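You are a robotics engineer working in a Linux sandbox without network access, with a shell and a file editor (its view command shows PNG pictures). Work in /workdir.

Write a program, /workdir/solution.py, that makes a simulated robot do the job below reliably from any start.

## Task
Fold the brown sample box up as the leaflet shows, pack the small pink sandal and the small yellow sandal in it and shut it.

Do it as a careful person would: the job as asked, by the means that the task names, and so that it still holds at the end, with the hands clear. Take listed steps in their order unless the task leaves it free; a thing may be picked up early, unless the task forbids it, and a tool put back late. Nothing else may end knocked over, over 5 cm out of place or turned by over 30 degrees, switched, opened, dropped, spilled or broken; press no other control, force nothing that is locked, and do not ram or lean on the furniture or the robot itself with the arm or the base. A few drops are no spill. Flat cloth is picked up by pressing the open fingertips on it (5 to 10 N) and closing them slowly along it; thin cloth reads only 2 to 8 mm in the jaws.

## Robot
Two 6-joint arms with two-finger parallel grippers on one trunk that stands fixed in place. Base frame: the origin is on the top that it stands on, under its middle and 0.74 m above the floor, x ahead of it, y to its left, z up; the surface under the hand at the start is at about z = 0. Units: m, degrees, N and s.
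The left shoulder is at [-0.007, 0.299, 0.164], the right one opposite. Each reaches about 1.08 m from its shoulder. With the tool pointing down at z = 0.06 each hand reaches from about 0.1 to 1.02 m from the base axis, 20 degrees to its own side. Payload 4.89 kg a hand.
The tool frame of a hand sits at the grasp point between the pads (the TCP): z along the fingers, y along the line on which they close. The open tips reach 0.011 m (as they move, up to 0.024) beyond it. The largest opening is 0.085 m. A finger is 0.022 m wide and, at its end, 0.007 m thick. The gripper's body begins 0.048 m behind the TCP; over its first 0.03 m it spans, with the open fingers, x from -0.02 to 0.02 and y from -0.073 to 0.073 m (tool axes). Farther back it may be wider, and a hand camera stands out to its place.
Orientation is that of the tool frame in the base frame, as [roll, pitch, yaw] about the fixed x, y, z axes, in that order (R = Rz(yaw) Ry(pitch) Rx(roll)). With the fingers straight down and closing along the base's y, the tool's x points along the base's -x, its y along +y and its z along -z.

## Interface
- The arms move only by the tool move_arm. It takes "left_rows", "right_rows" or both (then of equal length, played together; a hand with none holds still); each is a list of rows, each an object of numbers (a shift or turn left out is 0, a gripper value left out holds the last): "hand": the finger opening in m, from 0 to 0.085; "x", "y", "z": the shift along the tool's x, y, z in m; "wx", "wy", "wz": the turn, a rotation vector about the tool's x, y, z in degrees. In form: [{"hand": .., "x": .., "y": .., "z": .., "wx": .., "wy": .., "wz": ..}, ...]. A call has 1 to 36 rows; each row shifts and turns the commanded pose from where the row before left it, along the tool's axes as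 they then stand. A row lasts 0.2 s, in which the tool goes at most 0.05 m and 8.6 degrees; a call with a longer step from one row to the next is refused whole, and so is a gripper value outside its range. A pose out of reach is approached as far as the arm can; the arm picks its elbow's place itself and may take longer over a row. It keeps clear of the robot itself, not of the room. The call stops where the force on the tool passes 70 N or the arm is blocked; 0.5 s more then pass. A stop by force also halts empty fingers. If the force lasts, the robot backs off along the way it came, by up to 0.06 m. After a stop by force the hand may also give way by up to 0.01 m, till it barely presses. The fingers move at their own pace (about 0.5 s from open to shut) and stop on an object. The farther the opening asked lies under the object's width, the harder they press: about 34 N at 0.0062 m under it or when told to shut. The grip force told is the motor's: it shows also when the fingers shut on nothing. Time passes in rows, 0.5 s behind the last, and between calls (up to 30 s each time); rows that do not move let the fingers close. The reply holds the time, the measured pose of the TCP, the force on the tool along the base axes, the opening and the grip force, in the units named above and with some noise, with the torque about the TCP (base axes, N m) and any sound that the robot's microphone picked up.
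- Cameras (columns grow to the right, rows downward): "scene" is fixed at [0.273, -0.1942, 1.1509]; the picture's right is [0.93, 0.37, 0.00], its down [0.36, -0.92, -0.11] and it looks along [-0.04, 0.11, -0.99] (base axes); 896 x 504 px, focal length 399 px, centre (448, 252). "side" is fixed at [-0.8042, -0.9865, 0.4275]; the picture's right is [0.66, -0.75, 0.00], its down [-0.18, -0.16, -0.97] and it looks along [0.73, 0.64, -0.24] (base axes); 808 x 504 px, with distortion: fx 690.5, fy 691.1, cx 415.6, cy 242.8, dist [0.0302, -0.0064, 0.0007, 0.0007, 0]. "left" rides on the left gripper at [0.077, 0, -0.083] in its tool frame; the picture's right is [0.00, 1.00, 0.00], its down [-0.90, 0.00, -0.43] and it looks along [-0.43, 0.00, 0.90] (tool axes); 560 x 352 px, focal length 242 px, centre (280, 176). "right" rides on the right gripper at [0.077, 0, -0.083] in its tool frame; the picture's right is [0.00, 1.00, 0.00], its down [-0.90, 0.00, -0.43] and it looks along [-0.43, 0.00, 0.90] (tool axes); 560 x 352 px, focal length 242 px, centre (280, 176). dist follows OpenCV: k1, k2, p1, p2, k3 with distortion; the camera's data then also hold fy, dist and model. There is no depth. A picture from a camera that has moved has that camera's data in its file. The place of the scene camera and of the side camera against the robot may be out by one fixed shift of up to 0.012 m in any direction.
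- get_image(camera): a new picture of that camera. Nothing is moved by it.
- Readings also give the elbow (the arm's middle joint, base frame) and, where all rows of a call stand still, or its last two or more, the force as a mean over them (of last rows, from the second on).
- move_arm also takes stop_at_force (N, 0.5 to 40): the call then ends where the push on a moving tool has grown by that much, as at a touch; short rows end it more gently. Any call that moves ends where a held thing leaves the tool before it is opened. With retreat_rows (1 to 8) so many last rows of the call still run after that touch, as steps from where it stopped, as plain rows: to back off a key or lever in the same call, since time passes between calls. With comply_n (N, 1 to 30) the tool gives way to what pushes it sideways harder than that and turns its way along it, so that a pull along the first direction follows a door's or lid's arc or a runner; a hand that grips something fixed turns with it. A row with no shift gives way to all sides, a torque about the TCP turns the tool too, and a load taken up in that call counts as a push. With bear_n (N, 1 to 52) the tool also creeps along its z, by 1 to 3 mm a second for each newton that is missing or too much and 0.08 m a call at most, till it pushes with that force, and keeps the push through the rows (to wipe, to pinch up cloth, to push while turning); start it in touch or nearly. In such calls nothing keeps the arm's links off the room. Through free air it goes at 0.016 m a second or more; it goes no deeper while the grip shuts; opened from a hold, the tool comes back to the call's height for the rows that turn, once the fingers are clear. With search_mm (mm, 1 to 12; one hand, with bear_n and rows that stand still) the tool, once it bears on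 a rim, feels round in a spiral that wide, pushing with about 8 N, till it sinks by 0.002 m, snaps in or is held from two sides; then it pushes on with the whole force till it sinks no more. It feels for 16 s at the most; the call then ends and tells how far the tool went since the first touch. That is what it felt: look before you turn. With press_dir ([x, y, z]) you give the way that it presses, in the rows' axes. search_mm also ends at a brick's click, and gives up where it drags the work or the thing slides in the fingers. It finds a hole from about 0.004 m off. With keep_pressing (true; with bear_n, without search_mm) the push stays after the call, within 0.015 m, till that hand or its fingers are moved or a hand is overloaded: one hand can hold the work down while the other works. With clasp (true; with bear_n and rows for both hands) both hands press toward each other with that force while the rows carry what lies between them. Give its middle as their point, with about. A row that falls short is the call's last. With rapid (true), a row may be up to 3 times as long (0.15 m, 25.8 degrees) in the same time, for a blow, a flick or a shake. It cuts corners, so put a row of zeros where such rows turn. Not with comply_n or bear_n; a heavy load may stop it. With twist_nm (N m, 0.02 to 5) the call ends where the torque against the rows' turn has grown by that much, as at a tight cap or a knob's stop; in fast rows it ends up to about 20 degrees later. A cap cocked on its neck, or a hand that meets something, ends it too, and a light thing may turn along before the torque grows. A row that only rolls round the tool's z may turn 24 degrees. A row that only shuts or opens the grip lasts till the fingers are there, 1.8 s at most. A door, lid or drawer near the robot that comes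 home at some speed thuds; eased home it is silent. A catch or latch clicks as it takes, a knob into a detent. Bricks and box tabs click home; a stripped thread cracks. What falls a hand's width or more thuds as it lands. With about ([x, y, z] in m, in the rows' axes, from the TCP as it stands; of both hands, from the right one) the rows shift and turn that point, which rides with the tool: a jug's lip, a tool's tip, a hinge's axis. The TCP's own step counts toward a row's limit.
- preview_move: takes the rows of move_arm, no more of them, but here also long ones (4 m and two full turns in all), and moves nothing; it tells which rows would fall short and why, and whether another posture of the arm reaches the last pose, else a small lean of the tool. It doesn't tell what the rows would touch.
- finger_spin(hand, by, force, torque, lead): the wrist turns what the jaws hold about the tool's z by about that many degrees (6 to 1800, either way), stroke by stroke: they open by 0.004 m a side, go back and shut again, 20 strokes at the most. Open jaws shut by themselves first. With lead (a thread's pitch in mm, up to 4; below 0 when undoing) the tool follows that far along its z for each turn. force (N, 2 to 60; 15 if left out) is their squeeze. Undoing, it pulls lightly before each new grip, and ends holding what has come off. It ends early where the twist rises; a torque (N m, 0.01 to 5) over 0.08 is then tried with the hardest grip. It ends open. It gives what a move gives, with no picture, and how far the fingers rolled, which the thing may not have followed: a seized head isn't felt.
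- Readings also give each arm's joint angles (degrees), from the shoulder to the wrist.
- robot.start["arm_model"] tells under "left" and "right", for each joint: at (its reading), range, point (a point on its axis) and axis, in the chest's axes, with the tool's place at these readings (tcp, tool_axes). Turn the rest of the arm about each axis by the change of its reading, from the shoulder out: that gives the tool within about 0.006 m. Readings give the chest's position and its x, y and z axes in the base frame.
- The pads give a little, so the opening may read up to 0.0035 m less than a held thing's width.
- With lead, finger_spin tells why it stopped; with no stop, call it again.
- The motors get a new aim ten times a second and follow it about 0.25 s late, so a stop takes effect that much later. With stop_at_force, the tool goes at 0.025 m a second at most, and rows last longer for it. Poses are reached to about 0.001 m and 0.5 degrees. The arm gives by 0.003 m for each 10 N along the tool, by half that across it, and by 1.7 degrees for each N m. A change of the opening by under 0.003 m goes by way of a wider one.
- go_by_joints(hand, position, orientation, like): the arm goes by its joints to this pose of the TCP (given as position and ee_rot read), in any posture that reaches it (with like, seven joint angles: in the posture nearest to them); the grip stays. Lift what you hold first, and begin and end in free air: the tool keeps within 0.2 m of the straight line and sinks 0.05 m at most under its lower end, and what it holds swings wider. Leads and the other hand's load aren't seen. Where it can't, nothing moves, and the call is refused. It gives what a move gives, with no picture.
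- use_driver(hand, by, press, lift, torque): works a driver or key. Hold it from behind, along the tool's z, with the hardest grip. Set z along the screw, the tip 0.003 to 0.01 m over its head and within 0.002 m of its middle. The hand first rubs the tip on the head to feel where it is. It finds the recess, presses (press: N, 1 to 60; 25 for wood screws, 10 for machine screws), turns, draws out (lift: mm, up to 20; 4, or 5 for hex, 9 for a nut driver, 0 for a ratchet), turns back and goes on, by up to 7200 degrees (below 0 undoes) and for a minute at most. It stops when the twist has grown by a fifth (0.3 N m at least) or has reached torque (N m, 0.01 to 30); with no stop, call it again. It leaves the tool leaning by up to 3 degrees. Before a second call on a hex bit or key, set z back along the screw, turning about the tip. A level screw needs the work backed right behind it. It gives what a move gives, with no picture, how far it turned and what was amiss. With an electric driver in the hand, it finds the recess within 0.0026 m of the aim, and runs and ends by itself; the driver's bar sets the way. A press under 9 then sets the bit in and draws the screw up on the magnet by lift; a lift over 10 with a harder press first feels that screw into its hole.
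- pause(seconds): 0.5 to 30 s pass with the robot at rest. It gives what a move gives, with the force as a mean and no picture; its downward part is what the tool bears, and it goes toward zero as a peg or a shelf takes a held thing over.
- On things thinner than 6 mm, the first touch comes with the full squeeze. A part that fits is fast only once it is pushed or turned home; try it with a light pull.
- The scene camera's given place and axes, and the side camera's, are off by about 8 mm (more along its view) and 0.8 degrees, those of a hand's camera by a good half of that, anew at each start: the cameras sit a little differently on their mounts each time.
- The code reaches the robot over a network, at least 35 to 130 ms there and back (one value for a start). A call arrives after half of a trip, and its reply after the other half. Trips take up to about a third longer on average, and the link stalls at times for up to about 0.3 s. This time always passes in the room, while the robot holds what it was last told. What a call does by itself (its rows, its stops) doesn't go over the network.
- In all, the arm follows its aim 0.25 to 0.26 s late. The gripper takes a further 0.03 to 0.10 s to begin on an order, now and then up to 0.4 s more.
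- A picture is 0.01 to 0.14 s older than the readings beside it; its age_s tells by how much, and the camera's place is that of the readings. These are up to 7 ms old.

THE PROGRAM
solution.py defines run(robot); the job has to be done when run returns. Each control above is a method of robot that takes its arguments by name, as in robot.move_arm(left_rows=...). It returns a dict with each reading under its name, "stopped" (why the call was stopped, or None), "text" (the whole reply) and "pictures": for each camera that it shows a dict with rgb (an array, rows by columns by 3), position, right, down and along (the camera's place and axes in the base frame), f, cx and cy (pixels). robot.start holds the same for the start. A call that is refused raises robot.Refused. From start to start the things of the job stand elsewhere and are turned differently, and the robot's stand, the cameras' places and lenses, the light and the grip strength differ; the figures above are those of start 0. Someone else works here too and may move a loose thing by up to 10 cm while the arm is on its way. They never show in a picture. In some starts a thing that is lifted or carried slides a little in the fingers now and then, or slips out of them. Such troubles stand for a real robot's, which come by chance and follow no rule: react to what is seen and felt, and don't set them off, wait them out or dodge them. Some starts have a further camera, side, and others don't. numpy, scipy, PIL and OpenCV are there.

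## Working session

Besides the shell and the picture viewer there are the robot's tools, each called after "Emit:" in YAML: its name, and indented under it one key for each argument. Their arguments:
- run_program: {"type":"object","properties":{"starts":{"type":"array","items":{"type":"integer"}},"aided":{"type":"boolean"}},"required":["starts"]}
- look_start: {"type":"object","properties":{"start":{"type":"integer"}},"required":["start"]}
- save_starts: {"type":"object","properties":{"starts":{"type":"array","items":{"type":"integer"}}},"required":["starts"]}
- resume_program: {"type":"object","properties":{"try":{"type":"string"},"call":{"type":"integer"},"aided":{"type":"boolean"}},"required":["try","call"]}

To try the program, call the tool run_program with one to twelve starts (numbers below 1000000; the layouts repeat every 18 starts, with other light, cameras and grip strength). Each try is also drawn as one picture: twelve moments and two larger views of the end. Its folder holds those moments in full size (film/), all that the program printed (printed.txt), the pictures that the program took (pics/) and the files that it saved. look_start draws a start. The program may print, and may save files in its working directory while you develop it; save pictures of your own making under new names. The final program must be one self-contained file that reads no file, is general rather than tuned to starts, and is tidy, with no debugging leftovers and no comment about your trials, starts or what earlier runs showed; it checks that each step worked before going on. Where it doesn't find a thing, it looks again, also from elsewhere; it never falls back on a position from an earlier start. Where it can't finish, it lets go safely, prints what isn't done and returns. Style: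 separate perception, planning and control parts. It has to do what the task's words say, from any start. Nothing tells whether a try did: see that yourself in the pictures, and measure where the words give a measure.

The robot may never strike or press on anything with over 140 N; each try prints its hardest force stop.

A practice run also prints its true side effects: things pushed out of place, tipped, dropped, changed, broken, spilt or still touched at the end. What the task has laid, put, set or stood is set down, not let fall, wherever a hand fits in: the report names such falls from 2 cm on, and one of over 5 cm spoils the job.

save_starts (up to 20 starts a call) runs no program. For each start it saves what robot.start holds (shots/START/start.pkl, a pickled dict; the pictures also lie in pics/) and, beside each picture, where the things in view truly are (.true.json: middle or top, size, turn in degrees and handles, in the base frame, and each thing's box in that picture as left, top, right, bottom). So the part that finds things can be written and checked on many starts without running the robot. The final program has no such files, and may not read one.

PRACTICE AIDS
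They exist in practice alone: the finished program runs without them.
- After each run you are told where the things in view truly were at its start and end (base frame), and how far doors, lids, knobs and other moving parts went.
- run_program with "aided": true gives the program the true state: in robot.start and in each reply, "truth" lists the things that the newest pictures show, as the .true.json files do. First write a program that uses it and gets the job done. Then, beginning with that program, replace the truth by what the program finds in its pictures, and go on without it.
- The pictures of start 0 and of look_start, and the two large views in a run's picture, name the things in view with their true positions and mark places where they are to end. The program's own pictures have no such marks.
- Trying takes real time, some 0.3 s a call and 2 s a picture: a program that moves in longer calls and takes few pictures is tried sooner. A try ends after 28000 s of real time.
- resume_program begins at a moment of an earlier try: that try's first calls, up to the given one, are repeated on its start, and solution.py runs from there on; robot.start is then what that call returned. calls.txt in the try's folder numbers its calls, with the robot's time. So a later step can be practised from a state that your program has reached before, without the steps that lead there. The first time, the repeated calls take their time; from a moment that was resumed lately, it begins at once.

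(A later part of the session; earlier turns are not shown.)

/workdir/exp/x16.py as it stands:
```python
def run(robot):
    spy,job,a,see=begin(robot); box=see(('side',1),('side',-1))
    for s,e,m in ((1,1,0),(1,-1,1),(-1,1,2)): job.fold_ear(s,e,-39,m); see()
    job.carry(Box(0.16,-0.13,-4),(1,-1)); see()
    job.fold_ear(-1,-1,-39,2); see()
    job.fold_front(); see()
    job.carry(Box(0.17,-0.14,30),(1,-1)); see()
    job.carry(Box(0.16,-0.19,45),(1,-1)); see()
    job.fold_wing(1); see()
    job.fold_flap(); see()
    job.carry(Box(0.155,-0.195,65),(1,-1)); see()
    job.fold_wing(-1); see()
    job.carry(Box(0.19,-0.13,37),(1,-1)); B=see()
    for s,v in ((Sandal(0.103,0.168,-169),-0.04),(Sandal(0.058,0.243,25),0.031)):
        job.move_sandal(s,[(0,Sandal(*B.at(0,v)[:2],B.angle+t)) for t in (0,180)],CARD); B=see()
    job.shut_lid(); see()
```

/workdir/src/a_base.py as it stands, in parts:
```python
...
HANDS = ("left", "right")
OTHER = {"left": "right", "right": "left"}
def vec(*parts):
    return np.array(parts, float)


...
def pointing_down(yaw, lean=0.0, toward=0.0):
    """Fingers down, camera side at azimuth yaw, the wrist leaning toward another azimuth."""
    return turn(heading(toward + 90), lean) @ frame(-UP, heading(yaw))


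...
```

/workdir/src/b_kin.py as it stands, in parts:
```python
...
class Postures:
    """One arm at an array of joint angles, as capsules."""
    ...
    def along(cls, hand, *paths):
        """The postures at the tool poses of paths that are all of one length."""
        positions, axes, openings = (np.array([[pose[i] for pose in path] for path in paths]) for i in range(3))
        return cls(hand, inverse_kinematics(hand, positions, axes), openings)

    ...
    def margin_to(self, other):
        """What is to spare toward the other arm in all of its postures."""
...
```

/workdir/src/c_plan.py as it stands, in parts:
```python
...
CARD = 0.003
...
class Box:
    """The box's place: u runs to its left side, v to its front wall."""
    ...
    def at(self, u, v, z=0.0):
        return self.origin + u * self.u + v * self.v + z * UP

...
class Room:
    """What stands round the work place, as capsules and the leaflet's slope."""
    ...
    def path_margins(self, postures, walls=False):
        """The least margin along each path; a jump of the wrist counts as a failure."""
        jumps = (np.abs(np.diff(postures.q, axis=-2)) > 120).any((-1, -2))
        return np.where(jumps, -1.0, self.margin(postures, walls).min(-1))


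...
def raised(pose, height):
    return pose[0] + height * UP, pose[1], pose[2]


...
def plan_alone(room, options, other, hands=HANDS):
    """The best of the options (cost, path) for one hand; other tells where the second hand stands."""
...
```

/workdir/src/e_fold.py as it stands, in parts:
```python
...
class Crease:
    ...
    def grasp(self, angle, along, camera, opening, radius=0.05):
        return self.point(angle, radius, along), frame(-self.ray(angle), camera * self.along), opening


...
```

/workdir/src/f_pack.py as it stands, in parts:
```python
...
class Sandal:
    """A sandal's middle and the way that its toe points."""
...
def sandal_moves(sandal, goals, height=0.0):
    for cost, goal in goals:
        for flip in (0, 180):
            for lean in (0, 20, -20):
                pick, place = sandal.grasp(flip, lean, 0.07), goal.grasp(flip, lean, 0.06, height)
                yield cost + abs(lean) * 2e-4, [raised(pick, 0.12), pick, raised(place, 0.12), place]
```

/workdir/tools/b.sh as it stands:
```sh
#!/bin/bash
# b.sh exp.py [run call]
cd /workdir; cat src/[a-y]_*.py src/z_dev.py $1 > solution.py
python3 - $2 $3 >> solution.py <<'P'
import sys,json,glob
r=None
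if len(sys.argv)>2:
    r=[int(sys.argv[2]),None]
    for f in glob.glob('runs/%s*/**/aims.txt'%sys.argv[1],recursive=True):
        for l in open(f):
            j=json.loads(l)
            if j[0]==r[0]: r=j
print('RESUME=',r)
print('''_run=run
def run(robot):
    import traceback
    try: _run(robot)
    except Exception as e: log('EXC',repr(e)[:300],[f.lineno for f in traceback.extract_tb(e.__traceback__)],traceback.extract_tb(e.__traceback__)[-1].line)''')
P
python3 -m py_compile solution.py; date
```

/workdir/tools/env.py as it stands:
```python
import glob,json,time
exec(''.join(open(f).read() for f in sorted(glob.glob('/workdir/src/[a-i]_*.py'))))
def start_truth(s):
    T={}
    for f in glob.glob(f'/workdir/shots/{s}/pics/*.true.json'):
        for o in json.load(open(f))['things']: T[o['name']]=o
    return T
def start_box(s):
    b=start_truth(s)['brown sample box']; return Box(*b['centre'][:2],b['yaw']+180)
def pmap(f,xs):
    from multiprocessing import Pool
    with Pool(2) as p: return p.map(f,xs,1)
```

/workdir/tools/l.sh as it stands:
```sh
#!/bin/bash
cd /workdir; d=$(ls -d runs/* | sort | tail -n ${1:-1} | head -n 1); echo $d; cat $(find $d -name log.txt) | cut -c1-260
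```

```bash
cd /workdir; cat > /tmp/t.py <<'E'
exec(open('/workdir/tools/env.py').read())
REST={"left": (vec(0.3, 0.3, 0.3), pointing_down(180), 0.0),"right": (vec(-0.235, -0.625, 0.35), pointing_down(35), 0.0)}
room=Room()
for st in range(18):
    T=start_truth(st)
    o=[]
    for c in ('pink','yellow'):
        t=T.get('small %s sandal'%c)
        if not t: o+=[c,'?']; continue
        s=Sandal(*t['centre'][:2],t['yaw']); o+=[c,s.middle[:2].round(3),round(s.angle)]
        for hand in HANDS:
            res=[]
            for lean in (0,20,-20,35,-35):
                P=Postures.along(hand,*[[raised(s.grasp(f,lean,0.07),0.1),s.grasp(f,lean,0.07)] for f in (0,180)])
                m=np.minimum(room.path_margins(P),P.margin_to(Postures.along(OTHER[hand],[REST[OTHER[hand]]])).min(-1)).max()
                res.append(int(max(-99,min(99,m*1000))))
            o+=[hand[0],res]
    print(st,*o)
E
python3 /tmp/t.py; python3 - <<'E'
import json,glob
for f in glob.glob('/workdir/shots/0/pics/*scene.true.json'):
    for t in json.load(open(f))['things']:
        if 'sample box' not in t['name']: print(t['name'],t.get('centre'),t.get('size'),t.get('yaw'))
E
```

```text
0 pink [0.058 0.243] 25 l [-53, -99, -22, -99, 15] r [-99, -99, -79, -99, -60] yellow [0.193 0.066] -149 l [59, 37, 58, 4, 50] r [60, 48, 37, 25, 12]
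1 pink [0.107 0.219] 37 l [-35, -74, -2, -98, 20] r [-99, -92, -96, -80, -82] yellow [0.143 0.078] -32 l [40, 56, 16, 56, -11] r [40, 50, 9, 56, -20]
2 pink [0.132 0.197] 99 l [-17, -84, 41, -99, 43] r [-53, -89, -18, -93, -4] yellow [0.154 0.043] -4 l [60, 50, 23, 56, -2] r [60, 50, 19, 56, -35]
3 pink [0.102 0.17 ] -8 l [-2, 29, -29, 34, -30] r [-59, -41, -76, -28, -83] yellow [0.138 0.055] -23 l [38, 50, 10, 56, -7] r [38, 50, 6, 56, -39]
4 pink [0.038 0.195] 5 l [-23, -24, -5, -39, 18] r [-77, -96, -60, -99, -41] yellow [0.106 0.099] -174 l [36, 15, 46, -5, 56] r [-2, -25, 3, -57, 8]
5 pink [0.068 0.202] -75 l [-28, 25, -99, 52, -99] r [-83, -34, -99, -12, -99] yellow [0.203 0.069] -21 l [59, 62, 30, 32, 16] r [49, 62, 38, 32, 0]
6 pink [0.073 0.209] -63 l [-32, 11, -99, 49, -99] r [-90, -41, -99, -22, -99] yellow [0.262 0.076] -1 l [41, 16, 43, -11, 27] r [41, 16, 40, -11, 23]
7 pink [0.091 0.222] -2 l [-38, -12, -61, -11, -55] r [-98, -68, -99, -54, -99] yellow [0.113 0.09 ] -78 l [35, 10, -31, -4, -99] r [33, 10, -29, -4, -85]
8 pink [0.103 0.128] -9 l [23, 45, 8, 56, 6] r [-24, -10, -37, 0, -43] yellow [0.133 0.05 ] 0 l [44, 50, 9, 56, -17] r [44, 50, 2, 56, -53]
9 pink [0.143 0.131] 178 l [25, 12, 47, 9, 56] r [-7, -25, 8, -36, 19] yellow [0.21  0.025] -12 l [50, 53, 44, 23, 28] r [50, 53, 38, 23, 12]
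10 pink [0.02  0.171] -126 l [-3, 28, -59, -15, -99] r [-40, -58, -97, -34, -99] yellow [0.133 0.05 ] 0 l [44, 50, 9, 56, -17] r [44, 50, 2, 56, -53]
11 pink [0.042 0.202] -178 l [-28, -17, -25, 7, -36] r [-84, -70, -99, -51, -99] yellow [0.196 0.082] 2 l [53, 69, 40, 41, 22] r [56, 62, 39, 41, -7]
12 pink [0.216 0.194] 172 l [15, -51, 50, -86, 56] r [-13, -39, -32, -81, 14] yellow [0.211 0.113] 2 l [43, 68, 27, 40, 22] r [51, 31, 28, 40, 0]
13 pink [0.104 0.17 ] -73 l [-1, 50, -88, 51, -99] r [-45, 2, -99, 20, -99] yellow [0.133 0.05 ] 0 l [44, 50, 9, 56, -17] r [44, 50, 2, 56, -53]
14 pink [0.053 0.178] 76 l [-11, -63, 44, -99, -8] r [-58, -99, -18, -99, -23] yellow [0.184 0.043] -8 l [57, 69, 42, 44, 22] r [57, 69, 38, 44, -11]
15 pink [0.056 0.183] -45 l [-14, 22, -88, 52, -99] r [-65, -45, -99, -32, -99] yellow [0.132 0.032] 17 l [37, 50, -2, 56, -42] r [37, 50, -2, 56, -40]
16 pink [0.054 0.188] -176 l [-18, -8, -8, 14, -20] r [-87, -69, -97, -56, -90] yellow [0.171 0.072] -11 l [53, 69, 34, 56, 26] r [60, 63, 25, 56, -25]
17 pink [0.059 0.162] 145 l [1, -55, 37, -79, 43] r [-55, -76, -37, -99, -24] yellow [0.156 0.005] 15 l [55, 44, 15, 56, -25] r [55, 44, 15, 56, -13]
small pink sandal [0.058, 0.243, 0.015] [0.136, 0.053, 0.03] 25.0
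small yellow sandal [0.193, 0.066, 0.015] [0.136, 0.053, 0.03] -149.0
box leaflet [0.609, -0.33, 0.133] [0.42, 0.193, 0.265] -93.0
grey t-shirt [0.43, -0.019, 0.047] None None
folded teal t-shirt [0.467, -0.724, 0.029] [0.286, 0.372, 0.02] -89.0
folded teal t-shirt [0.484, -0.719, 0.009] [0.286, 0.372, 0.02] -91.0
jewel stud [0.438, 0.234, 0.022] [0.02, 0.02, 0.016] 0.0
low glitter strap [0.524, 0.302, 0.025] [0.018, 0.062, 0.038] 0.0
tall silver strap [0.47, 0.302, 0.034] [0.024, 0.07, 0.055] 0.0
```

View /workdir/shots/0/pics/000_scene.png

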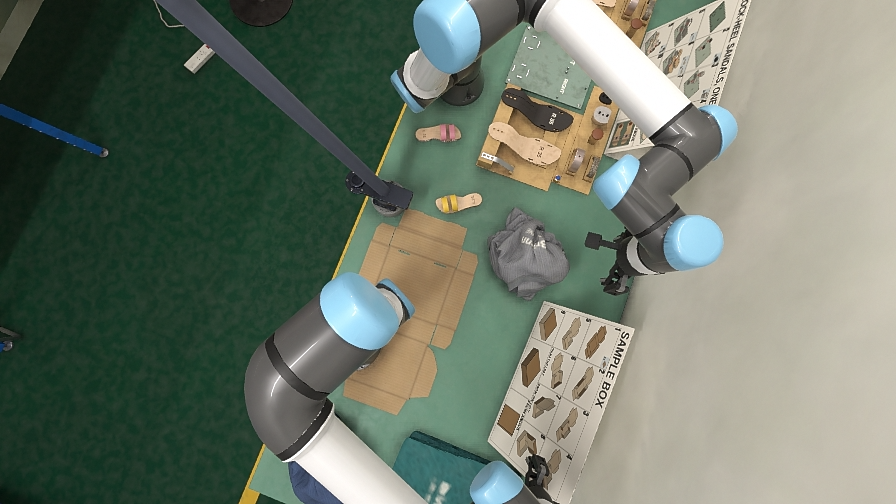

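```bash
cd /workdir; ls runs/003_start0/pics | head -40; cat tools/mont.py
```

```text
000_left.json
000_left.png
000_right.json
000_right.png
000_scene.json
000_scene.png
000_side.json
000_side.png
005_right.json
005_right.png
007_right.json
007_right.png
009_right.json
009_right.png
011_right.json
011_right.png
015_left.json
015_left.png
018_left.json
018_left.png
020_left.json
020_left.png
022_left.json
022_left.png
023_scene.json
023_scene.png
024_side.json
024_side.png
import sys,cv2,numpy as np
# mont.py out cols scale files...   (file suffix :r rotates by 180)
out,cols,sc=sys.argv[1],int(sys.argv[2]),float(sys.argv[3])
ims=[]
for f in sys.argv[4:]:
    r=f.endswith(':r'); f=f[:-2] if r else f
    im=cv2.imread(f)
    if r: im=im[::-1,::-1].copy()
    im=cv2.resize(im,None,fx=sc,fy=sc,interpolation=cv2.INTER_CUBIC if sc>1 else cv2.INTER_AREA)
    cv2.putText(im,f.split('/')[-1][:-4],(5,18),0,0.6,(0,0,255),2)
    ims.append(im)
H=max(i.shape[0] for i in ims);W=max(i.shape[1] for i in ims)
ims=[cv2.copyMakeBorder(i,0,H-i.shape[0],0,W-i.shape[1],0) for i in ims]
while len(ims)%cols: ims.append(np.zeros_like(ims[0]))
cv2.imwrite(out,np.vstack([np.hstack(ims[i:i+cols]) for i in range(0,len(ims),cols)]),[cv2.IMWRITE_JPEG_QUALITY,90])
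```

```bash
cd /workdir; P=runs/003_start0/pics; python3 tools/mont.py v/m.jpg 2 1.2 $P/005_right.png $P/009_right.png $P/015_left.png $P/018_left.png $P/020_left.png $P/022_left.png; python3 - <<'E'
import cv2,json,numpy as np,glob
ims=[]
for s in range(18):
    im=cv2.imread(f'/workdir/shots/{s}/pics/000_scene.png')
    T={t['name']:t for t in json.load(open(f'/workdir/shots/{s}/pics/000_scene.true.json'))['things']}
    t=T.get('small pink sandal') or T.get('small yellow sandal')
    k=[k for k in t if 'box' in k or 'pix' in k][0]; b=t[k]; cx,cy=int((b[0]+b[2])/2),int((b[1]+b[3])/2)+25
    im=cv2.copyMakeBorder(im,100,100,100,100,0)[cy+100-70:cy+100+70,cx+100-70:cx+100+70]
    ims.append(cv2.resize(im,None,fx=1.8,fy=1.8,interpolation=cv2.INTER_CUBIC))
cv2.imwrite('/workdir/v/m2.jpg',np.vstack([np.hstack(ims[i:i+6]) for i in (0,6,12)]))
E
```

```text
(no output)
```

View /workdir/v/m.jpg

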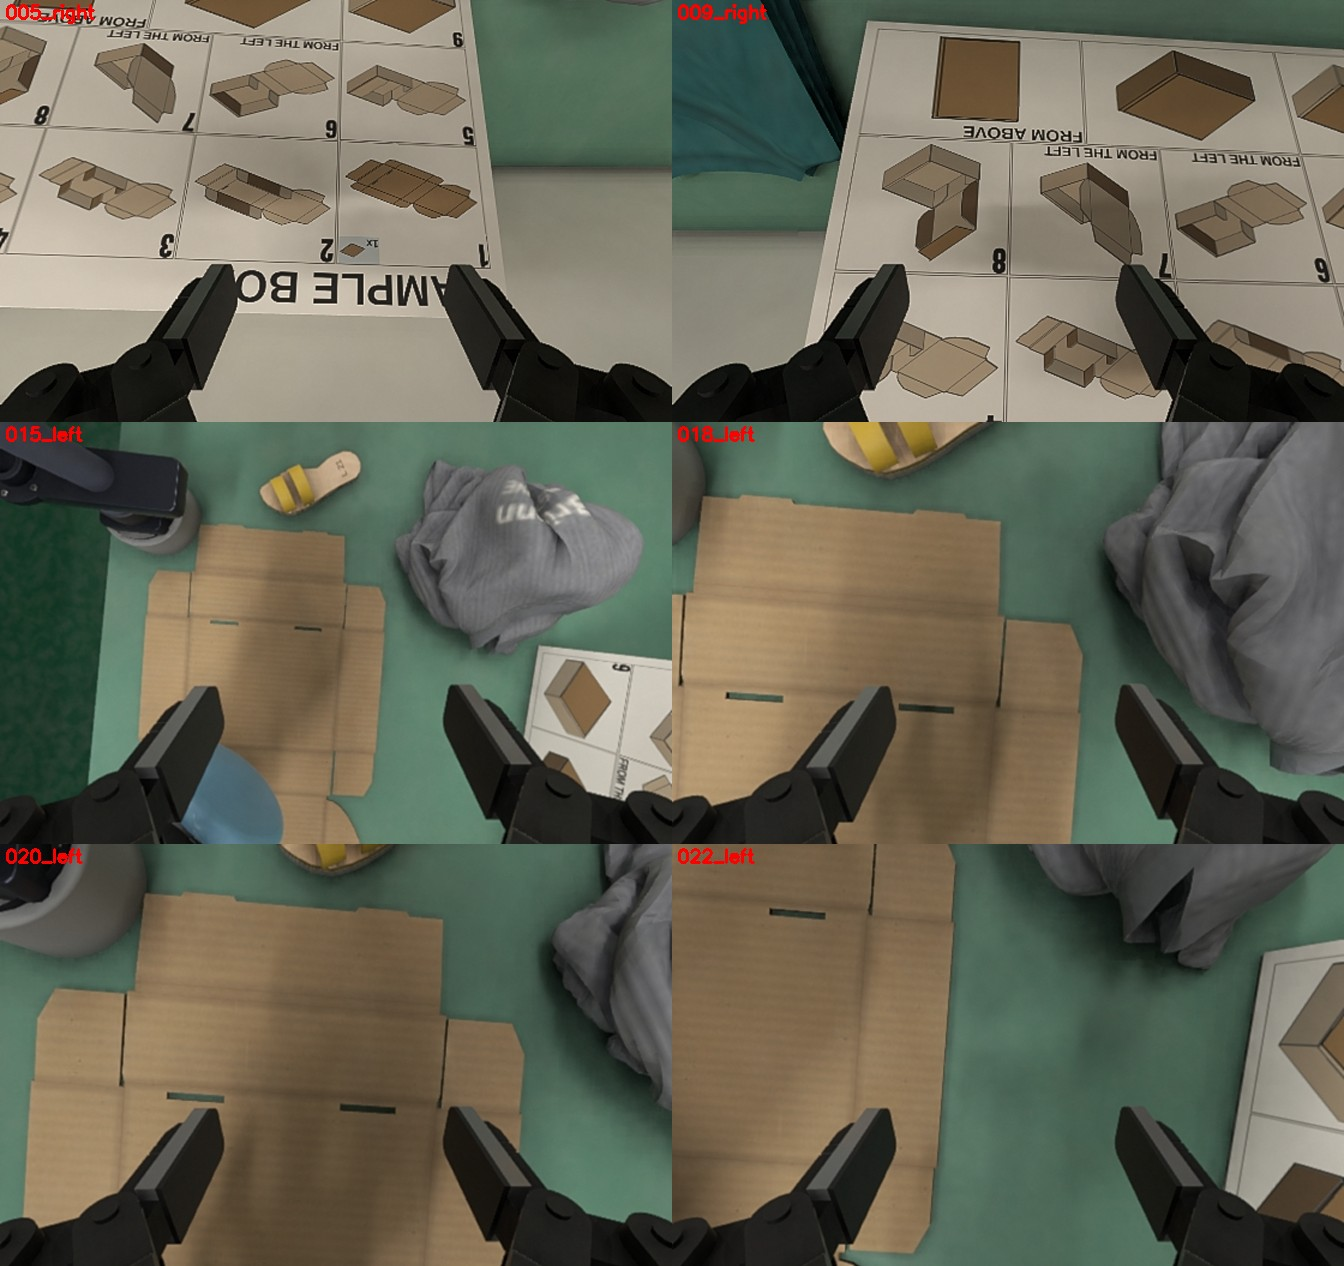

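View /workdir/v/m2.jpg

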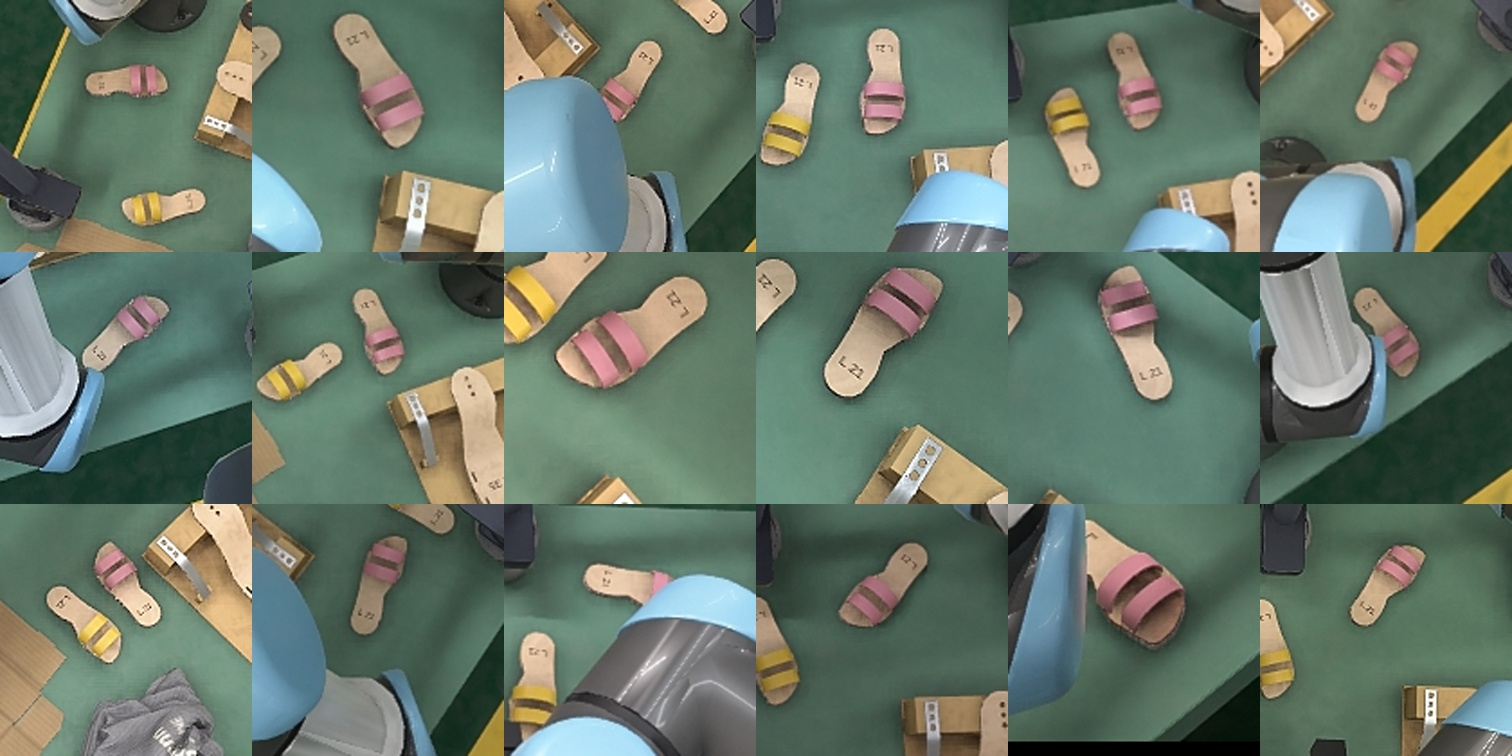

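```bash
cd /workdir; sed -i 's/for lean in (0, 20, -20):/for lean in (0, 20, -20, 35, -35):/' src/f_pack.py
cat > /tmp/t.py <<'E'
exec(open('/workdir/tools/env.py').read())
B=Box(0.19,-0.13,37)
for s,v in ((Sandal(0.103,0.168,-169),-0.04),(Sandal(0.058,0.243,25),0.031)):
    r=plan_alone(Room(),sandal_moves(s,[(0,Sandal(*B.at(0,v)[:2],B.angle+t)) for t in (0,180)],CARD),REST); print(r[0],r[1] and r[1][0])
E
python3 /tmp/t.py; tools/b.sh exp/x16.py 048 63
```

```text
0.014090437032616563 left
0.008621332048872516 left
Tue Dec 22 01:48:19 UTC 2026
```

Emit:
resume_program:
  try: "048_start0"
  call: 63
  aided: true

```text
start 0: the program ran to its end; ended at 610 s after 220 calls; force stops 0; side effects: sample box flap is still touched; picture: runs/056_start0/film.png
truly, at the start (base frame, m): brown sample box middle [0.153, -0.208, 0.002], turned -178.0 degrees; small pink sandal middle [0.058, 0.243, 0.015], turned 25.0 degrees; brown sample box inside top [0.153, -0.21, 0.003], turned -178.0 degrees; small yellow sandal middle [0.193, 0.066, 0.015], turned -149.0 degrees; box leaflet middle [0.609, -0.33, 0.133], turned -93.0 degrees; grey t-shirt middle [0.43, -0.019, 0.047]; folded teal t-shirt middle [0.467, -0.724, 0.029], turned -89.0 degrees; folded teal t-shirt middle [0.484, -0.719, 0.009], turned -91.0 degrees; brown sample box left lid wing middle [0.28, -0.434, 0.002], turned to 0.0 degrees (shut 90.0, open 0.0); jewel stud middle [0.438, 0.234, 0.022], turned 0.0 degrees; brown sample box left back ear middle [0.287, -0.317, 0.002], turned to 0.0 degrees (shut 90.0, open 0.0); low glitter strap middle [0.524, 0.302, 0.025], turned 0.0 degrees; tall silver strap middle [0.47, 0.302, 0.034], turned 0.0 degrees; brown sample box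 left front ear middle [0.28, -0.092, 0.002], turned to -0.0 degrees (shut 90.0, open 0.0)
truly, at the end (base frame, m): brown sample box middle [0.195, -0.128, 0.002], turned -144.0 degrees; small pink sandal middle [0.182, -0.105, 0.018], turned 40.0 degrees; small yellow sandal middle [0.224, -0.16, 0.018], turned -144.0 degrees; brown sample box lid flap middle [0.148, -0.064, 0.138], turned to -3.9 degrees (shut 90.0, open 0.0); brown sample box lid middle [0.205, -0.141, 0.093], turned to 70.1 degrees (shut 90.0, open 0.0); brown sample box wall top middle [0.145, -0.061, 0.06], turned to 81.0 degrees (shut 90.0, open 0.0); brown sample box right lid wing middle [0.12, -0.188, 0.074], turned to 92.9 degrees (shut 90.0, open 0.0); brown sample box inner wall middle [0.147, -0.064, 0.032], turned to 98.2 degrees (shut 90.0, open 0.0); brown sample box front wall middle [0.143, -0.058, 0.031], turned to 89.6 degrees (shut 90.0, open 0.0); brown sample box right front ear middle [0.087, -0.104, 0.031], turned to 89.6 degrees (shut 90.0, open 0.0); brown sample box right side middle [0.113, -0.188, 0.031], turned to 89.2 degrees (shut 90.0, open 0.0); brown sample box left lid wing middle [0.275, -0.074, 0.074], turned to 92.0 degrees (shut 90.0, open 0.0); brown sample box left front ear middle [0.203, -0.018, 0.03], turned to 89.6 degrees (shut 90.0, open 0.0); brown sample box left side middle [0.276, -0.068, 0.031], turned to 90.2 degrees (shut 90.0, open 0.0); brown sample box right back ear middle [0.186, -0.238, 0.031], turned to 89.3 degrees (shut 90.0, open 0.0); brown sample box back wall middle [0.248, -0.199, 0.031], turned to 85.5 degrees (shut 90.0, open 0.0)
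truly, parts that move: brown sample box left lid wing turns from 90 (shut) to 0 (open) degrees: 0 at the start, 0 to 172 on the way, 92 at the end; brown sample box left back ear turns from 90 (shut) to 0 (open) degrees: 0 at the start, -39 to 160.8 on the way, 93.9 at the end; brown sample box left front ear turns from 90 (shut) to 0 (open) degrees: -0 at the start, -39 to 161.4 on the way, 89.6 at the end; brown sample box front wall turns from 90 (shut) to 0 (open) degrees: 0.6 at the start, -3.7 to 90.5 on the way, 89.6 at the end; brown sample box wall top turns from 90 (shut) to 0 (open) degrees: 0 at the start, -0.6 to 82.8 on the way, 81 at the end; brown sample box inner wall turns from 90 (shut) to 0 (open) degrees: 0 at the start, 0 to 126.7 on the way, 98.2 at the end; brown sample box right front ear turns from 90 (shut) to 0 (open) degrees: 0.6 at the start, -78.8 to 159.4 on the way, 89.6 at the end; brown sample box right side turns from 90 (shut) to 0 (open) degrees: 0 at the start, 0 to 162.2 on the way, 89.2 at the end
```

```bash
cd /workdir; tools/l.sh | grep -v "^\(ground\|push #... . aim .* lbe.*ls=.*rs=..$\|prised\|ajar\|shut\|there\)" | cut -c1-230
```

```text
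runs/056_start0
SEE #63 [ 0.2   -0.133  0.   ] 28.2 t 0 lbe=-39 lfe=-39 ls=87 rbe=-40 rfe=-40 rs=88
hold #69 r aim [  80. -220.   15.] err [ 1.5 -1.2 10.9] F [-10.8   7.2  34. ] w 0.0 box [0. 0. 2.] 0  lbe=-39 lfe=-39 ls=87
grip #71 l aim [135. 124.  58.] err [0.6 1.7 0.5] F [ 1.2 -2.9  0.5] w 3.1 box [-0. -1.  3.] 0 1 bw=-3 fw=1 lbe=-39 lfe=-38 ls=89 lid=3
twisted #72 l aim [88. 32. 58.] err [-1.9 -0.7  2.2] F [-2.9 -5.2 -1.2] w 3.6 box [ 1. -0.  2.] 0  bw=-1 fw=1 lbe=-39 lfe=161 ls=89 lid=1 rs=88
free #75 l aim [ 51.  65. 118.] err [-2.  -0.   1.3] F [ 1.6 -0.4  0.1] w 34.8 box [ 0. -1.  2.] 0  bw=-1 lbe=-39 lfe=84 ls=85 lid=1 rfe=-40 rs=88
SEE #75 [ 0.201 -0.134  0.   ] 28.5 t 174.8 bw=-1 lbe=-39 lfe=84 ls=85 lid=1 rfe=-40 rs=88
hold #81 l aim [ 80. 190.  16.] err [-1.5 -0.2 10.1] F [-1.8  7.4 30.1] w 0.0 box [0. 0. 2.] -1  bw=-1 lbe=-39 lfe=84 ls=85 lid=1 rfe=-40
grip #83 r aim [ 135. -124.   58.] err [-0.1 -0.7  1.2] F [ 0.1  3.  -0.3] w 2.8 box [0. 0. 3.] -1 1 bw=1 fw=-4 iw=2 lbe=-39 lfe=83 ls=88 rfe=-40 wt=1
twisted #84 r aim [ 88. -32.  58.] err [-1.6 -2.6  2.9] F [ -7.2 -11.4   7.6] w 4.0 box [0. 0. 2.] -1  lbe=161 lfe=83 ls=88 rfe=-40 rs=88
free #88 r aim [ 51. -65. 118.] err [ 1.7 -0.8 -1. ] F [ 0.7 -0.7  0. ] w 34.9 box [0. 0. 2.] -1  lbe=94 lfe=83 ls=88 rbe=-40 rs=88
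SEE #88 [ 0.201 -0.134  0.   ] 28.0 t 215.1 lbe=94 lfe=83 ls=88 rbe=-40 rs=88
hold #93 l aim [ 80. 190.  17.] err [-2.  -0.6  9.5] F [-3.2  8.6 29.8] w 0.0 box [0. 0. 2.] 0  lbe=94 lfe=83 ls=88 rbe=-40 rfe=-40 rs=88
grip #95 r aim [-133.  121.   57.] err [-0.9 -1.7  1.6] F [ 2.3  1.5 -0.9] w 3.0 box [0. 0. 2.] 0  lbe=94 lfe=83 ls=88 rbe=-40 rfe=-39 rs=88
twisted #96 r aim [-89.  35.  57.] err [1.9 1.7 3.7] F [4.4 6.3 1.1] w 4.1 box [-2. -1.  2.] 0  fw=-2 iw=1 lbe=94 lfe=83 ls=88 rbe=-40 rfe=159 rs=89
free #100 r aim [-70.  72. 115.] err [ 0.7  0.4 -0.7] F [-0.   0.1  0.1] w 34.9 box [-1. -2.  2.] 0  lbe=94 lfe=83 ls=88 rbe=-40 rfe=88 rs=86
SEE #100 [ 0.201 -0.136  0.   ] 27.9 t 243.7 lbe=94 lfe=83 ls=88 rbe=-40 rfe=88 rs=86
free #106 l aim [-118.  -30.  122.] err [ 0.4 -1.  -0.7] F [-0.4  1.7  0.1] w 69.8 box [ 1. -2.  2.] 0  lbe=94 lfe=83 ls=88 rbe=-40 rfe=88 rs=88
SEE #106 [ 0.161 -0.132  0.   ] -3.9 t 262.5 lbe=94 lfe=83 ls=88 rbe=-40 rfe=88 rs=88
hold #111 r aim [  76. -340.   14.] err [-1.2  0.1  9.2] F [-3.5  5.6 32.7] w 0.0 box [0. 0. 2.] 0  lbe=94 ls=88 rbe=-40 rfe=88 rs=88
grip #113 l aim [-133. -121.   57.] err [-0.4 -0.2  0.8] F [-0.6  0.9 -0.2] w 3.0 box [0. 0. 3.] 0 1 lbe=94 ls=88 rbe=-39 rfe=88 rs=89
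twisted #114 l aim [-89. -35.  57.] err [ 0.7 -2.3  2.4] F [ 5.8 -6.4  2.3] w 4.2 box [-3. -0.  2.] 1  lbe=94 lfe=83 ls=88 rbe=160 rfe=88 rs=88
free #118 l aim [-70. -72. 115.] err [-0.2  2.8  0.3] F [ 0.5 -0.9 -0.7] w 34.8 box [-1. -0.  2.] 0  lbe=94 lfe=83 ls=88 rbe=88 rfe=88 rs=86
SEE #118 [ 0.16  -0.132  0.   ] -3.7 t 292.2 lbe=94 lfe=83 ls=88 rbe=88 rfe=88 rs=86
85 #132 l aim [-20. 167.  63.] err [-1.9  2.3  1.2] F [-0.7  3.3  0.5] w 0.0 box [ 1. -1.  1.] 1  fw=4 iw=68 lbe=94 lfe=83 ls=88 rbe=88 rfe=88 rs=86 wt=14
hold #132 r aim [ 30. -48.  17.] err [ 1.1 -1.1 10.6] F [-7.8 -2.9 42.1] w 0.0 box [ 1. -1.  1.] 1  fw=4 iw=68 lbe=94 lfe=83 ls=88 rbe=88 rfe=88 rs=86 wt=14
95 #132 l aim [-20. 167.  63.] err [-1.9  2.3  1.2] F [-0.7  3.3  0.5] w 0.0 box [ 1. -1.  1.] 1  fw=4 iw=68 lbe=94 lfe=83 ls=88 rbe=88 rfe=88 rs=86 wt=14
rise #133 l aim [-20.  53.  93.] err [-0.3  2.2  0.2] F [-1.3  2.5  3.1] w 0.0 box [ 1. -1.  1.] 1  fw=90 iw=75 lbe=94 lfe=90 ls=86 rbe=88 rfe=90 rs=86 wt=12
roll #134 l aim [-20.  80.  49.] err [-1.  -1.2  3.2] F [-0.8 -5.1  7.7] w 17.3 box [ 1. -1.  1.] 1  fw=90 iw=127 lbe=94 lfe=90 ls=88 rbe=88 rfe=90 rs=88 wt=37
squeeze #135 l aim [-20.  80.  49.] err [-1.   2.3  0.2] F [0.3 2.8 5.3] w 9.6 box [ 1. -1.  1.] 1  fw=90 iw=124 lbe=94 lfe=90 ls=88 rbe=88 rfe=90 rs=88 wt=55
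0.012243132273509108
rim #138 r aim [92. 83. 88.] err [ 1.6  0.6 -1.9] F [-1.2 -0.7  3. ] w 0.0 box [ 0. -2.  2.] 0  fw=90 iw=120 lbe=94 lfe=90 ls=88 rbe=88 rfe=90 rs=88 wt=60
rim #139 r aim [92. 83. 85.] err [1.5 0.8 0.2] F [-1.7 -0.1  9.3] w 0.0 box [ 0. -2.  2.] 0  fw=90 iw=120 lbe=94 lfe=90 ls=88 rbe=88 rfe=90 rs=88 wt=60
rim #140 r aim [92. 83. 81.] err [1.6 1.1 3.7] F [-4.7 -2.1 22. ] w 0.0 box [ 0. -2.  2.] 0  fw=90 iw=120 lbe=94 lfe=90 ls=88 rbe=88 rfe=90 rs=88 wt=60
rim #141 r aim [92. 83. 77.] err [2.  1.8 7.4] F [-7.8 -3.6 36.2] w 0.0 box [ 0. -2.  3.] 0 1 bw=-1 fw=90 iw=119 lbe=94 lfe=90 ls=88 rbe=88 rfe=90 rs=88 wt=61
rim #142 r aim [92. 83. 73.] err [ 2.1  2.2 11.1] F [-5.3 -7.1 44.9] w 0.0 box [ 1. -2.  3.] 0 1 bw=-1 fw=90 iw=117 lbe=94 lfe=90 ls=88 rbe=88 rfe=90 rs=88 wt=63
  NOTE #143 ['heard: click, click'] [([0.2596, -0.0534, 0.0825], [-7.5, -9.1, 52.5], [-0.42, 0.57, 0.06])]
rim #143 r aim [92. 83. 69.] err [ 2.2  1.9 13.3] F [-6.9 -9.6 52.5] w 0.0 box [ 1. -2.  3.] 1 1 bw=-2 fw=90 iw=98 lbe=94 lfe=90 ls=89 rbe=88 rfe=90 rs=89 wt=83
off #144 l aim [-20.  80.  49.] err [-0.9  1.5 -0.8] F [ 0.1 -0.2  0.3] w 9.6 box [ 1. -2.  2.] 0  fw=90 iw=98 lbe=94 lfe=90 ls=89 rbe=88 rfe=90 rs=89 wt=83
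open #145 l aim [-20.  80.  49.] err [-0.9  1.5 -0.8] F [-0.1  0.3 -0.1] w 30.6 box [ 1. -2.  2.] 0  fw=90 iw=98 lbe=94 lfe=90 ls=89 rbe=88 rfe=90 rs=89 wt=81
SEE #146 [ 0.161 -0.134  0.   ] -4.0 t 351.6 fw=90 iw=98 lbe=94 lfe=90 ls=89 rbe=88 rfe=90 rs=89 wt=81
free #152 l aim [118.   0. 122.] err [-3.1 -0.5  2.5] F [ 0.9  0.2 -1. ] w 69.9 box [-3.  3.  2.] 0  fw=90 iw=98 lbe=94 lfe=90 ls=90 rbe=87 rfe=90 rs=89 wt=81
SEE #152 [ 0.166 -0.139  0.   ] 30.0 t 368.8 fw=90 iw=98 lbe=94 lfe=90 ls=90 rbe=87 rfe=90 rs=89 wt=81
free #157 l aim [118.  30. 122.] err [ 0.7  0.3 -1.6] F [-0.3 -1.   0.2] w 69.9 box [ 1. -1.  2.] 0  fw=90 iw=98 lbe=94 lfe=90 ls=90 rbe=87 rfe=90 rs=89 wt=81
SEE #157 [ 0.162 -0.19   0.   ] 45.0 t 376.2 fw=90 iw=98 lbe=94 lfe=90 ls=90 rbe=87 rfe=90 rs=89 wt=81
85 #170 l aim [ 114. -217.   55.] err [-1.  -0.3  1.9] F [ 2.6  1.5 -0.4] w 0.0 box [-1. -1.  2.] 0  lbe=94 lfe=90 llw=88 ls=90 rbe=87 rs=89
deep #171 l aim [  60. -217.   26.] err [-1.5 -1.4  6.6] F [-0.1  3.1 10.3] w 0.0 box [-1. -1.  2.] 0  lbe=94 lfe=90 llw=172 ls=90 rbe=87 rs=89
free #173 l aim [ 141. -218.  113.] err [-0.   0.4  2.1] F [-0.5  0.9  0.5] w 0.0 box [-1. -1.  2.] 0  lbe=94 llw=92 ls=90 rbe=87
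SEE #173 [ 0.162 -0.191  0.   ] 45.4 t 407.9 lbe=94 llw=92 ls=90 rbe=87
85 #186 r aim [  -0. -324.   55.] err [1.9 1.  0.7] F [-1.1 -1.1  0. ] w 0.0 box [0. 0. 2.] 0  iw=98 lbe=94 lfe=90 llw=92 ls=90 lf=88 rbe=87 rs=89
85 #194 r aim [  -0. -324.   55.] err [-0.4  0.2 -0.7] F [-0.  -2.3 -1.3] w 0.0 box [ 1. -1.  2.] 0  iw=98 lbe=94 lfe=90 llw=92 ls=90 lf=88 rbe=87 rs=89
deep #195 r aim [  -0. -290.   51.] err [-0.8 -0.6 -1.9] F [-1.4 -3.2  0.7] w 0.0 box [ 1. -1.  2.] 0  iw=98 lbe=94 lfe=90 llw=92 ls=90 lf=136 rbe=87 rs=89
free #197 r aim [  -0. -352.  114.] err [ 0.2  1.7 -2. ] F [ 0.1 -0.3 -0.4] w 0.0 box [ 1. -0.  2.] 0  lbe=94 lfe=90 llw=92 ls=90 lf=70 rbe=87 rs=89 wt=81
SEE #197 [ 0.163 -0.19   0.   ] 45.2 t 452.9 lbe=94 lfe=90 llw=92 ls=90 lf=70 rbe=87 rs=89 wt=81
free #203 l aim [118.   0. 122.] err [ 1.3 -1.8 -0.7] F [-0.4  0.3 -0.7] w 70.1 box [0. 0. 2.] 0  fw=90 iw=98 lbe=94 lfe=90 llw=92 ls=90 rbe=87 rfe=90 rs=89 wt=81
SEE #203 [ 0.155 -0.195  0.   ] 65.0 t 467.8 fw=90 iw=98 lbe=94 lfe=90 llw=92 ls=90 rbe=87 rfe=90 rs=89 wt=81
85 #216 r aim [-114. -268.   55.] err [-0.1 -1.7 -0.2] F [-2.7 -1.6 -0.2] w 0.0 box [-1. -2.  2.] 0  iw=98 lbe=94 lfe=90 llw=92 ls=90 lf=70 rbe=87 rlw=86 rs=89
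deep #217 r aim [ -60. -268.   26.] err [ 0.5 -2.   5.8] F [-4.1  4.8 20.8] w 0.0 box [-1. -3.  2.] 0  lbe=94 lfe=90 llw=92 ls=90 lf=70 rbe=87 rlw=172 rs=89
free #219 r aim [-141. -268.  113.] err [ 0.5 -1.7 -1.6] F [-0.2  0.4  0.8] w 0.0 box [-1. -2.  2.] 0  lbe=94 lfe=90 llw=92 ls=90 lf=70 rbe=87 rlw=93 rs=89
SEE #219 [ 0.156 -0.197  0.   ] 65.5 t 501.4 lbe=94 lfe=90 llw=92 ls=90 lf=70 rbe=87 rlw=93 rs=89
free #225 l aim [118.  -0. 122.] err [-2.7 -0.1  3.1] F [-0.4 -0.7  0.8] w 69.8 box [1. 0. 2.] 0  fw=90 iw=98 lbe=94 lfe=90 llw=92 ls=90 rbe=87 rfe=90 rs=89 wt=81
SEE #225 [ 0.191 -0.129  0.   ] 37.0 t 517.5 fw=90 iw=98 lbe=94 lfe=90 llw=92 ls=90 rbe=87 rfe=90 rs=89 wt=81
gripped #228 l aim [115. 287.  27.] err [-1.1  3.5  0.1] F [-0.2  0.3  3.7] w 48.5 box [0. 0. 2.] 0  fw=90 iw=98 lbe=94 lfe=90 ls=90 rfe=90 rs=89 wt=81
down #231 l aim [  8. -40.  31.] err [ 2.5 -0.5  2.7] F [ 0.3 -0.5 -0.1] w 48.5 box [0. 0. 2.] 0  fw=90 iw=98 lbe=94 lfe=90 llw=92 ls=90 rbe=87 rfe=90 rs=89 wt=81
SEE #233 [ 0.191 -0.129  0.   ] 36.9 t 531.6 fw=90 iw=98 lbe=94 lfe=90 llw=92 ls=90 rbe=87 rfe=90 rs=89 wt=81
gripped #236 l aim [104. 380.  27.] err [-0.7 -1.2  4. ] F [-1.3  1.1  3.4] w 37.3 box [0. 0. 2.] 0  fw=90 iw=98 lfe=90 ls=90 rfe=90 rs=89 wt=81
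down #239 l aim [-13.  31.  31.] err [1.4 1.5 2.9] F [0.1 2.3 8.1] w 37.3 box [-1.  7.  2.] -1  fw=90 iw=98 lbe=94 lfe=90 ls=90 rbe=87 rfe=90 rlw=93 rs=89 wt=81
SEE #241 [ 0.182 -0.121  0.   ] 36.0 t 549.0 fw=90 iw=98 lbe=94 lfe=90 ls=90 rbe=87 rfe=90 rlw=93 rs=89 wt=81
hold #247 l aim [94. 84. 75.] err [ 0.8  0.7 10.3] F [ 0.3 -1.2 32.7] w 0.0 box [0. 0. 2.] 0  fw=90 iw=98 lbe=94 lfe=90 llw=92 ls=90 lf=70 rfe=90 rlw=93 wt=81
grip #249 r aim [ -25. -319.   46.] err [ 0.6  0.2 -1.6] F [0.6 4.  2.5] w 2.9 box [0. 0. 2.] 0  fw=90 iw=98 lbe=94 lfe=90 llw=92 ls=90 lf=74 rfe=90 rlw=93 wt=81
up #250 r aim [ -25. -294.  127.] err [-0.5 -5.3 -4.7] F [ 3.7  6.1 -2.9] w 2.9 box [0. 0. 7.] 0 4 bw=10 fw=90 iw=98 lbe=94 lfe=90 llw=92 ls=90 lid=5 lf=68 rfe=90 rlw=93 wt=81
up #251 r aim [ -25. -241.  195.] err [-0.2 -5.5 -3.5] F [ 1.1 -1.7 -0.6] w 2.9 box [0. 0. 4.] 0 2 bw=28 fw=90 iw=98 lbe=94 lfe=90 llw=92 ls=90 lid=13 lf=58 rfe=90 rlw=93 wt=81
up #252 r aim [ -25. -167.  241.] err [-0.3 -3.2 -2.3] F [ 1.3 -1.2  1.2] w 2.9 box [0. 0. 2.] 0 1 bw=52 fw=90 iw=98 lbe=94 lfe=90 llw=92 ls=90 lid=13 lf=49 rfe=90 rlw=93 wt=81
up #253 r aim [-25. -80. 258.] err [ 0.9 -1.5 -2.2] F [-1.9 -0.4  1.6] w 2.9 box [0. 0. 2.] 0  bw=76 fw=90 iw=98 lbe=94 lfe=90 llw=92 ls=90 lid=11 lf=42 rfe=90 rlw=93 wt=81
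behind #256 r aim [ -25. -343.   48.] err [ 2.5 -1.8 -1.8] F [ 1.  -0.1 -0.3] w 0.0 box [ 1. -1.  2.] 0  fw=90 iw=98 lbe=94 lfe=90 llw=92 ls=90 lid=-1 lf=68 rfe=90 rlw=93 wt=82
push #257 r aim [ -25. -299.   74.] err [ 1.5 -4.1 -2.5] F [-0.3  0.3  0.2] w 0.0 box [ 1. -1.  2.] 0  bw=22 fw=90 iw=98 lbe=94 lfe=90 llw=92 ls=90 lid=-1 lf=68 rfe=90 rlw=93 wt=82
push #258 r aim [ -25. -274.  124.] err [ 1.4 -3.7 -1.5] F [-0.2  0.2  0. ] w 0.0 box [ 1. -1.  2.] 0  bw=35 fw=90 iw=98 lbe=94 lfe=90 llw=92 ls=90 lid=1 lf=68 rfe=90 rlw=93 wt=82
push #259 r aim [ -25. -237.  165.] err [ 1.5 -3.4 -1.9] F [ 0.8 -0.2  0.1] w 0.0 box [ 1. -1.  2.] 0  bw=47 fw=90 iw=98 lbe=94 lfe=90 llw=92 ls=90 lid=4 lf=68 rfe=90 rlw=103 wt=82
push #260 r aim [ -25. -192.  197.] err [-1.2 -5.  -1.9] F [-0.5 -0.2  0.3] w 0.0 box [ 1. -1.  2.] 0  bw=60 fw=90 iw=98 lbe=94 lfe=90 llw=92 ls=90 lid=6 lf=68 rfe=90 rlw=94 wt=82
push #261 r aim [ -25. -140.  216.] err [-0.7 -4.1 -1.5] F [ 0.6 -1.1 -0.1] w 0.0 box [ 1. -1.  2.] 0  bw=72 fw=90 iw=98 lbe=94 lfe=90 llw=92 ls=90 lid=8 lf=68 rfe=90 rlw=93 wt=82
push #262 r aim [-25. -92. 213.] err [-4.4 -2.1 -2. ] F [ 0.1 -1.6  0.3] w 0.0 box [ 1. -1.  2.] 0  bw=84 fw=90 iw=98 lbe=94 lfe=90 llw=92 ls=90 lid=10 lf=68 rfe=90 rlw=93 wt=82
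push #263 r aim [-25. -60. 201.] err [-4.1 -2.7 -0.5] F [-0.1 -1.   0.2] w 0.0 box [ 1. -1.  2.] 0  bw=90 fw=90 iw=98 lfe=90 llw=92 ls=90 lid=16 lf=68 rbe=90 rfe=90 rlw=93 wt=82
push #264 r aim [-25. -31. 184.] err [-4.2 -1.  -2.1] F [ 0.6 -0.5 -0.5] w 0.0 box [ 1. -1.  2.] 0  bw=90 fw=90 iw=98 lfe=90 llw=92 ls=90 lid=32 lf=68 rbe=90 rlw=93 rs=89 wt=82
push #265 r aim [-25.  -5. 165.] err [-1.3 -3.6 -3.1] F [-0.4 -0.5  0. ] w 0.0 box [ 1. -1.  2.] 0  bw=90 fw=90 iw=98 lfe=90 llw=92 ls=90 lid=46 lf=68 rbe=90 rlw=93 rs=89 wt=82
push #266 r aim [-25.   6. 155.] err [-2.2 -3.6 -2. ] F [-3.6 -5.4  5. ] w 0.0 box [-0.  1.  2.] -1  bw=90 fw=90 iw=98 lfe=90 llw=92 ls=90 lid=53 lf=67 rfe=90 rlw=93 rs=89 wt=82
alone #268 r aim [-25.   6. 155.] err [-1.3 -2.6 -2.7] F [ 0.1 -0.6 -0.9] w 0.0 box [0. 2. 2.] -2  bw=90 fw=90 iw=98 llw=92 ls=90 lid=53 lf=56 rbe=90 rfe=90 rlw=93 rs=89 wt=82
tuck #269 r aim [-25.  12. 129.] err [ 1.3 -2.7 -2.3] F [ 0.3 -0.8  1.1] w 0.0 box [-1.  4.  2.] -2  bw=90 fw=90 iw=98 lfe=90 llw=92 lid=66 lf=56 rbe=90 rfe=90 rlw=93 rs=89 wt=82
tuck #270 r aim [-25.  31. 137.] err [ 1.8 -2.4 -2.1] F [-0.9 -0.4  0.7] w 40.0 box [-0. 16.  2.] -3  bw=90 fw=90 iw=98 lfe=90 llw=92 lid=63 lf=56 rbe=90 rfe=90 rlw=93 rs=89 wt=82
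tuck #271 r aim [-25.  56. 138.] err [ 2.1 -3.1 -1.4] F [ 1.2 -0.4  0.3] w 85.1 box [ 1. 35.  2.] -5  bw=90 fw=90 iw=98 lfe=90 llw=92 lid=56 lf=56 rbe=90 rfe=90 rlw=93 rs=89 wt=82
tuck #272 r aim [-25.  67. 114.] err [ 2.2 -3.3 -0.2] F [-0.1 -0.1  1.8] w 85.1 box [ 1. 29.  1.] -4  bw=87 fw=90 iw=98 lfe=90 llw=92 lid=78 lf=66 rbe=89 rfe=90 rlw=93 rs=89 wt=82
tuck #273 r aim [-25.  62. 118.] err [ 2.2 -4.   0.2] F [0.3 0.8 1.2] w 72.4 box [ 3. 15.  2.] -3  bw=86 fw=90 iw=98 lfe=90 llw=92 lid=77 lf=67 rbe=89 rfe=90 rlw=93 rs=89 wt=82
tuck #274 r aim [-25.  58. 119.] err [ 2.4 -4.2 -0.1] F [0.2 0.4 0.9] w 61.5 box [5. 3. 2.] -1  fw=90 iw=98 lfe=90 llw=92 ls=90 lid=77 lf=69 rbe=89 rfe=90 rlw=93 rs=89 wt=82
tuck #275 r aim [-25.  54. 120.] err [ 2.1 -2.7  0. ] F [-0.9  0.4  1.1] w 48.8 box [  7. -10.   2.] 0  fw=90 iw=98 lfe=90 llw=92 ls=90 lid=77 lf=71 rbe=89 rfe=90 rlw=93 rs=89 wt=82
tuck #276 r aim [-25.  58. 108.] err [ 3.5 -1.7  0.5] F [ 0.8  0.3 -0.3] w 47.6 box [  7. -11.   2.] 0  fw=90 iw=98 lfe=90 llw=92 ls=90 lid=78 lf=73 rbe=89 rfe=90 rlw=93 rs=89 wt=82
tuck #277 r aim [-25.  60.  98.] err [ 2.4 -2.3  0.1] F [-0.4  1.   1.3] w 45.3 box [  7. -12.   2.] 0  fw=90 iw=98 lfe=90 llw=92 ls=90 lid=82 lf=69 rbe=89 rfe=90 rlw=93 rs=89 wt=81
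home #278 r aim [-25.  62. 102.] err [ 0.7 -2.9 -1.1] F [ 0.1 -0.4  0.6] w 60.0 box [  7. -12.   2.] 0  fw=90 iw=98 lfe=90 llw=92 ls=90 lid=79 lf=69 rbe=90 rfe=90 rlw=93 rs=89 wt=81
home #279 r aim [-25.  54. 113.] err [ 2.1 -2.9 -1.4] F [ 0.6 -0.4  0.9] w 60.0 box [  6. -13.   2.] 0  bw=90 fw=90 iw=98 lfe=90 llw=92 ls=90 lid=79 lf=69 rfe=90 rlw=93 rs=89 wt=81
home #280 r aim [-25.  36. 113.] err [ 0.9 -2.8 -2.4] F [ 1.  -0.2 -0.2] w 25.2 box [  6. -13.   2.] 0  bw=90 fw=90 iw=98 lfe=90 llw=92 lid=80 lf=68 rbe=90 rfe=90 rlw=93 rs=89 wt=81
home #281 r aim [-25.  46.  85.] err [ 2.3 -2.2  3.1] F [ 1.7  1.  15.4] w 26.4 box [  6. -13.   2.] 0  bw=90 fw=90 iw=98 lfe=90 llw=92 ls=90 lid=88 lf=8 rfe=90 rlw=93 rs=89 wt=81
press #282 r aim [-25.  46.  81.] err [ 2.1 -2.5  4.2] F [ 0.6 -0.6 16.6] w 25.5 box [  6. -13.   2.] 0  bw=90 fw=90 iw=98 lfe=90 llw=92 ls=90 lid=90 lf=-35 rfe=90 rlw=93 rs=89 wt=81
free #283 r aim [-25.  46. 165.] err [ 0.7 -2.2 -3.4] F [1.  0.7 0.9] w 25.0 box [  6. -13.   2.] 0  fw=90 iw=98 lfe=90 llw=92 ls=90 lid=70 lf=-4 rbe=89 rfe=90 rlw=93 rs=89 wt=81
SEE #283 [ 0.195 -0.128  0.   ] 36.0 t 609.9 fw=90 iw=98 lfe=90 llw=92 ls=90 lid=70 lf=-4 rbe=89 rfe=90 rlw=93 rs=89 wt=81
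```

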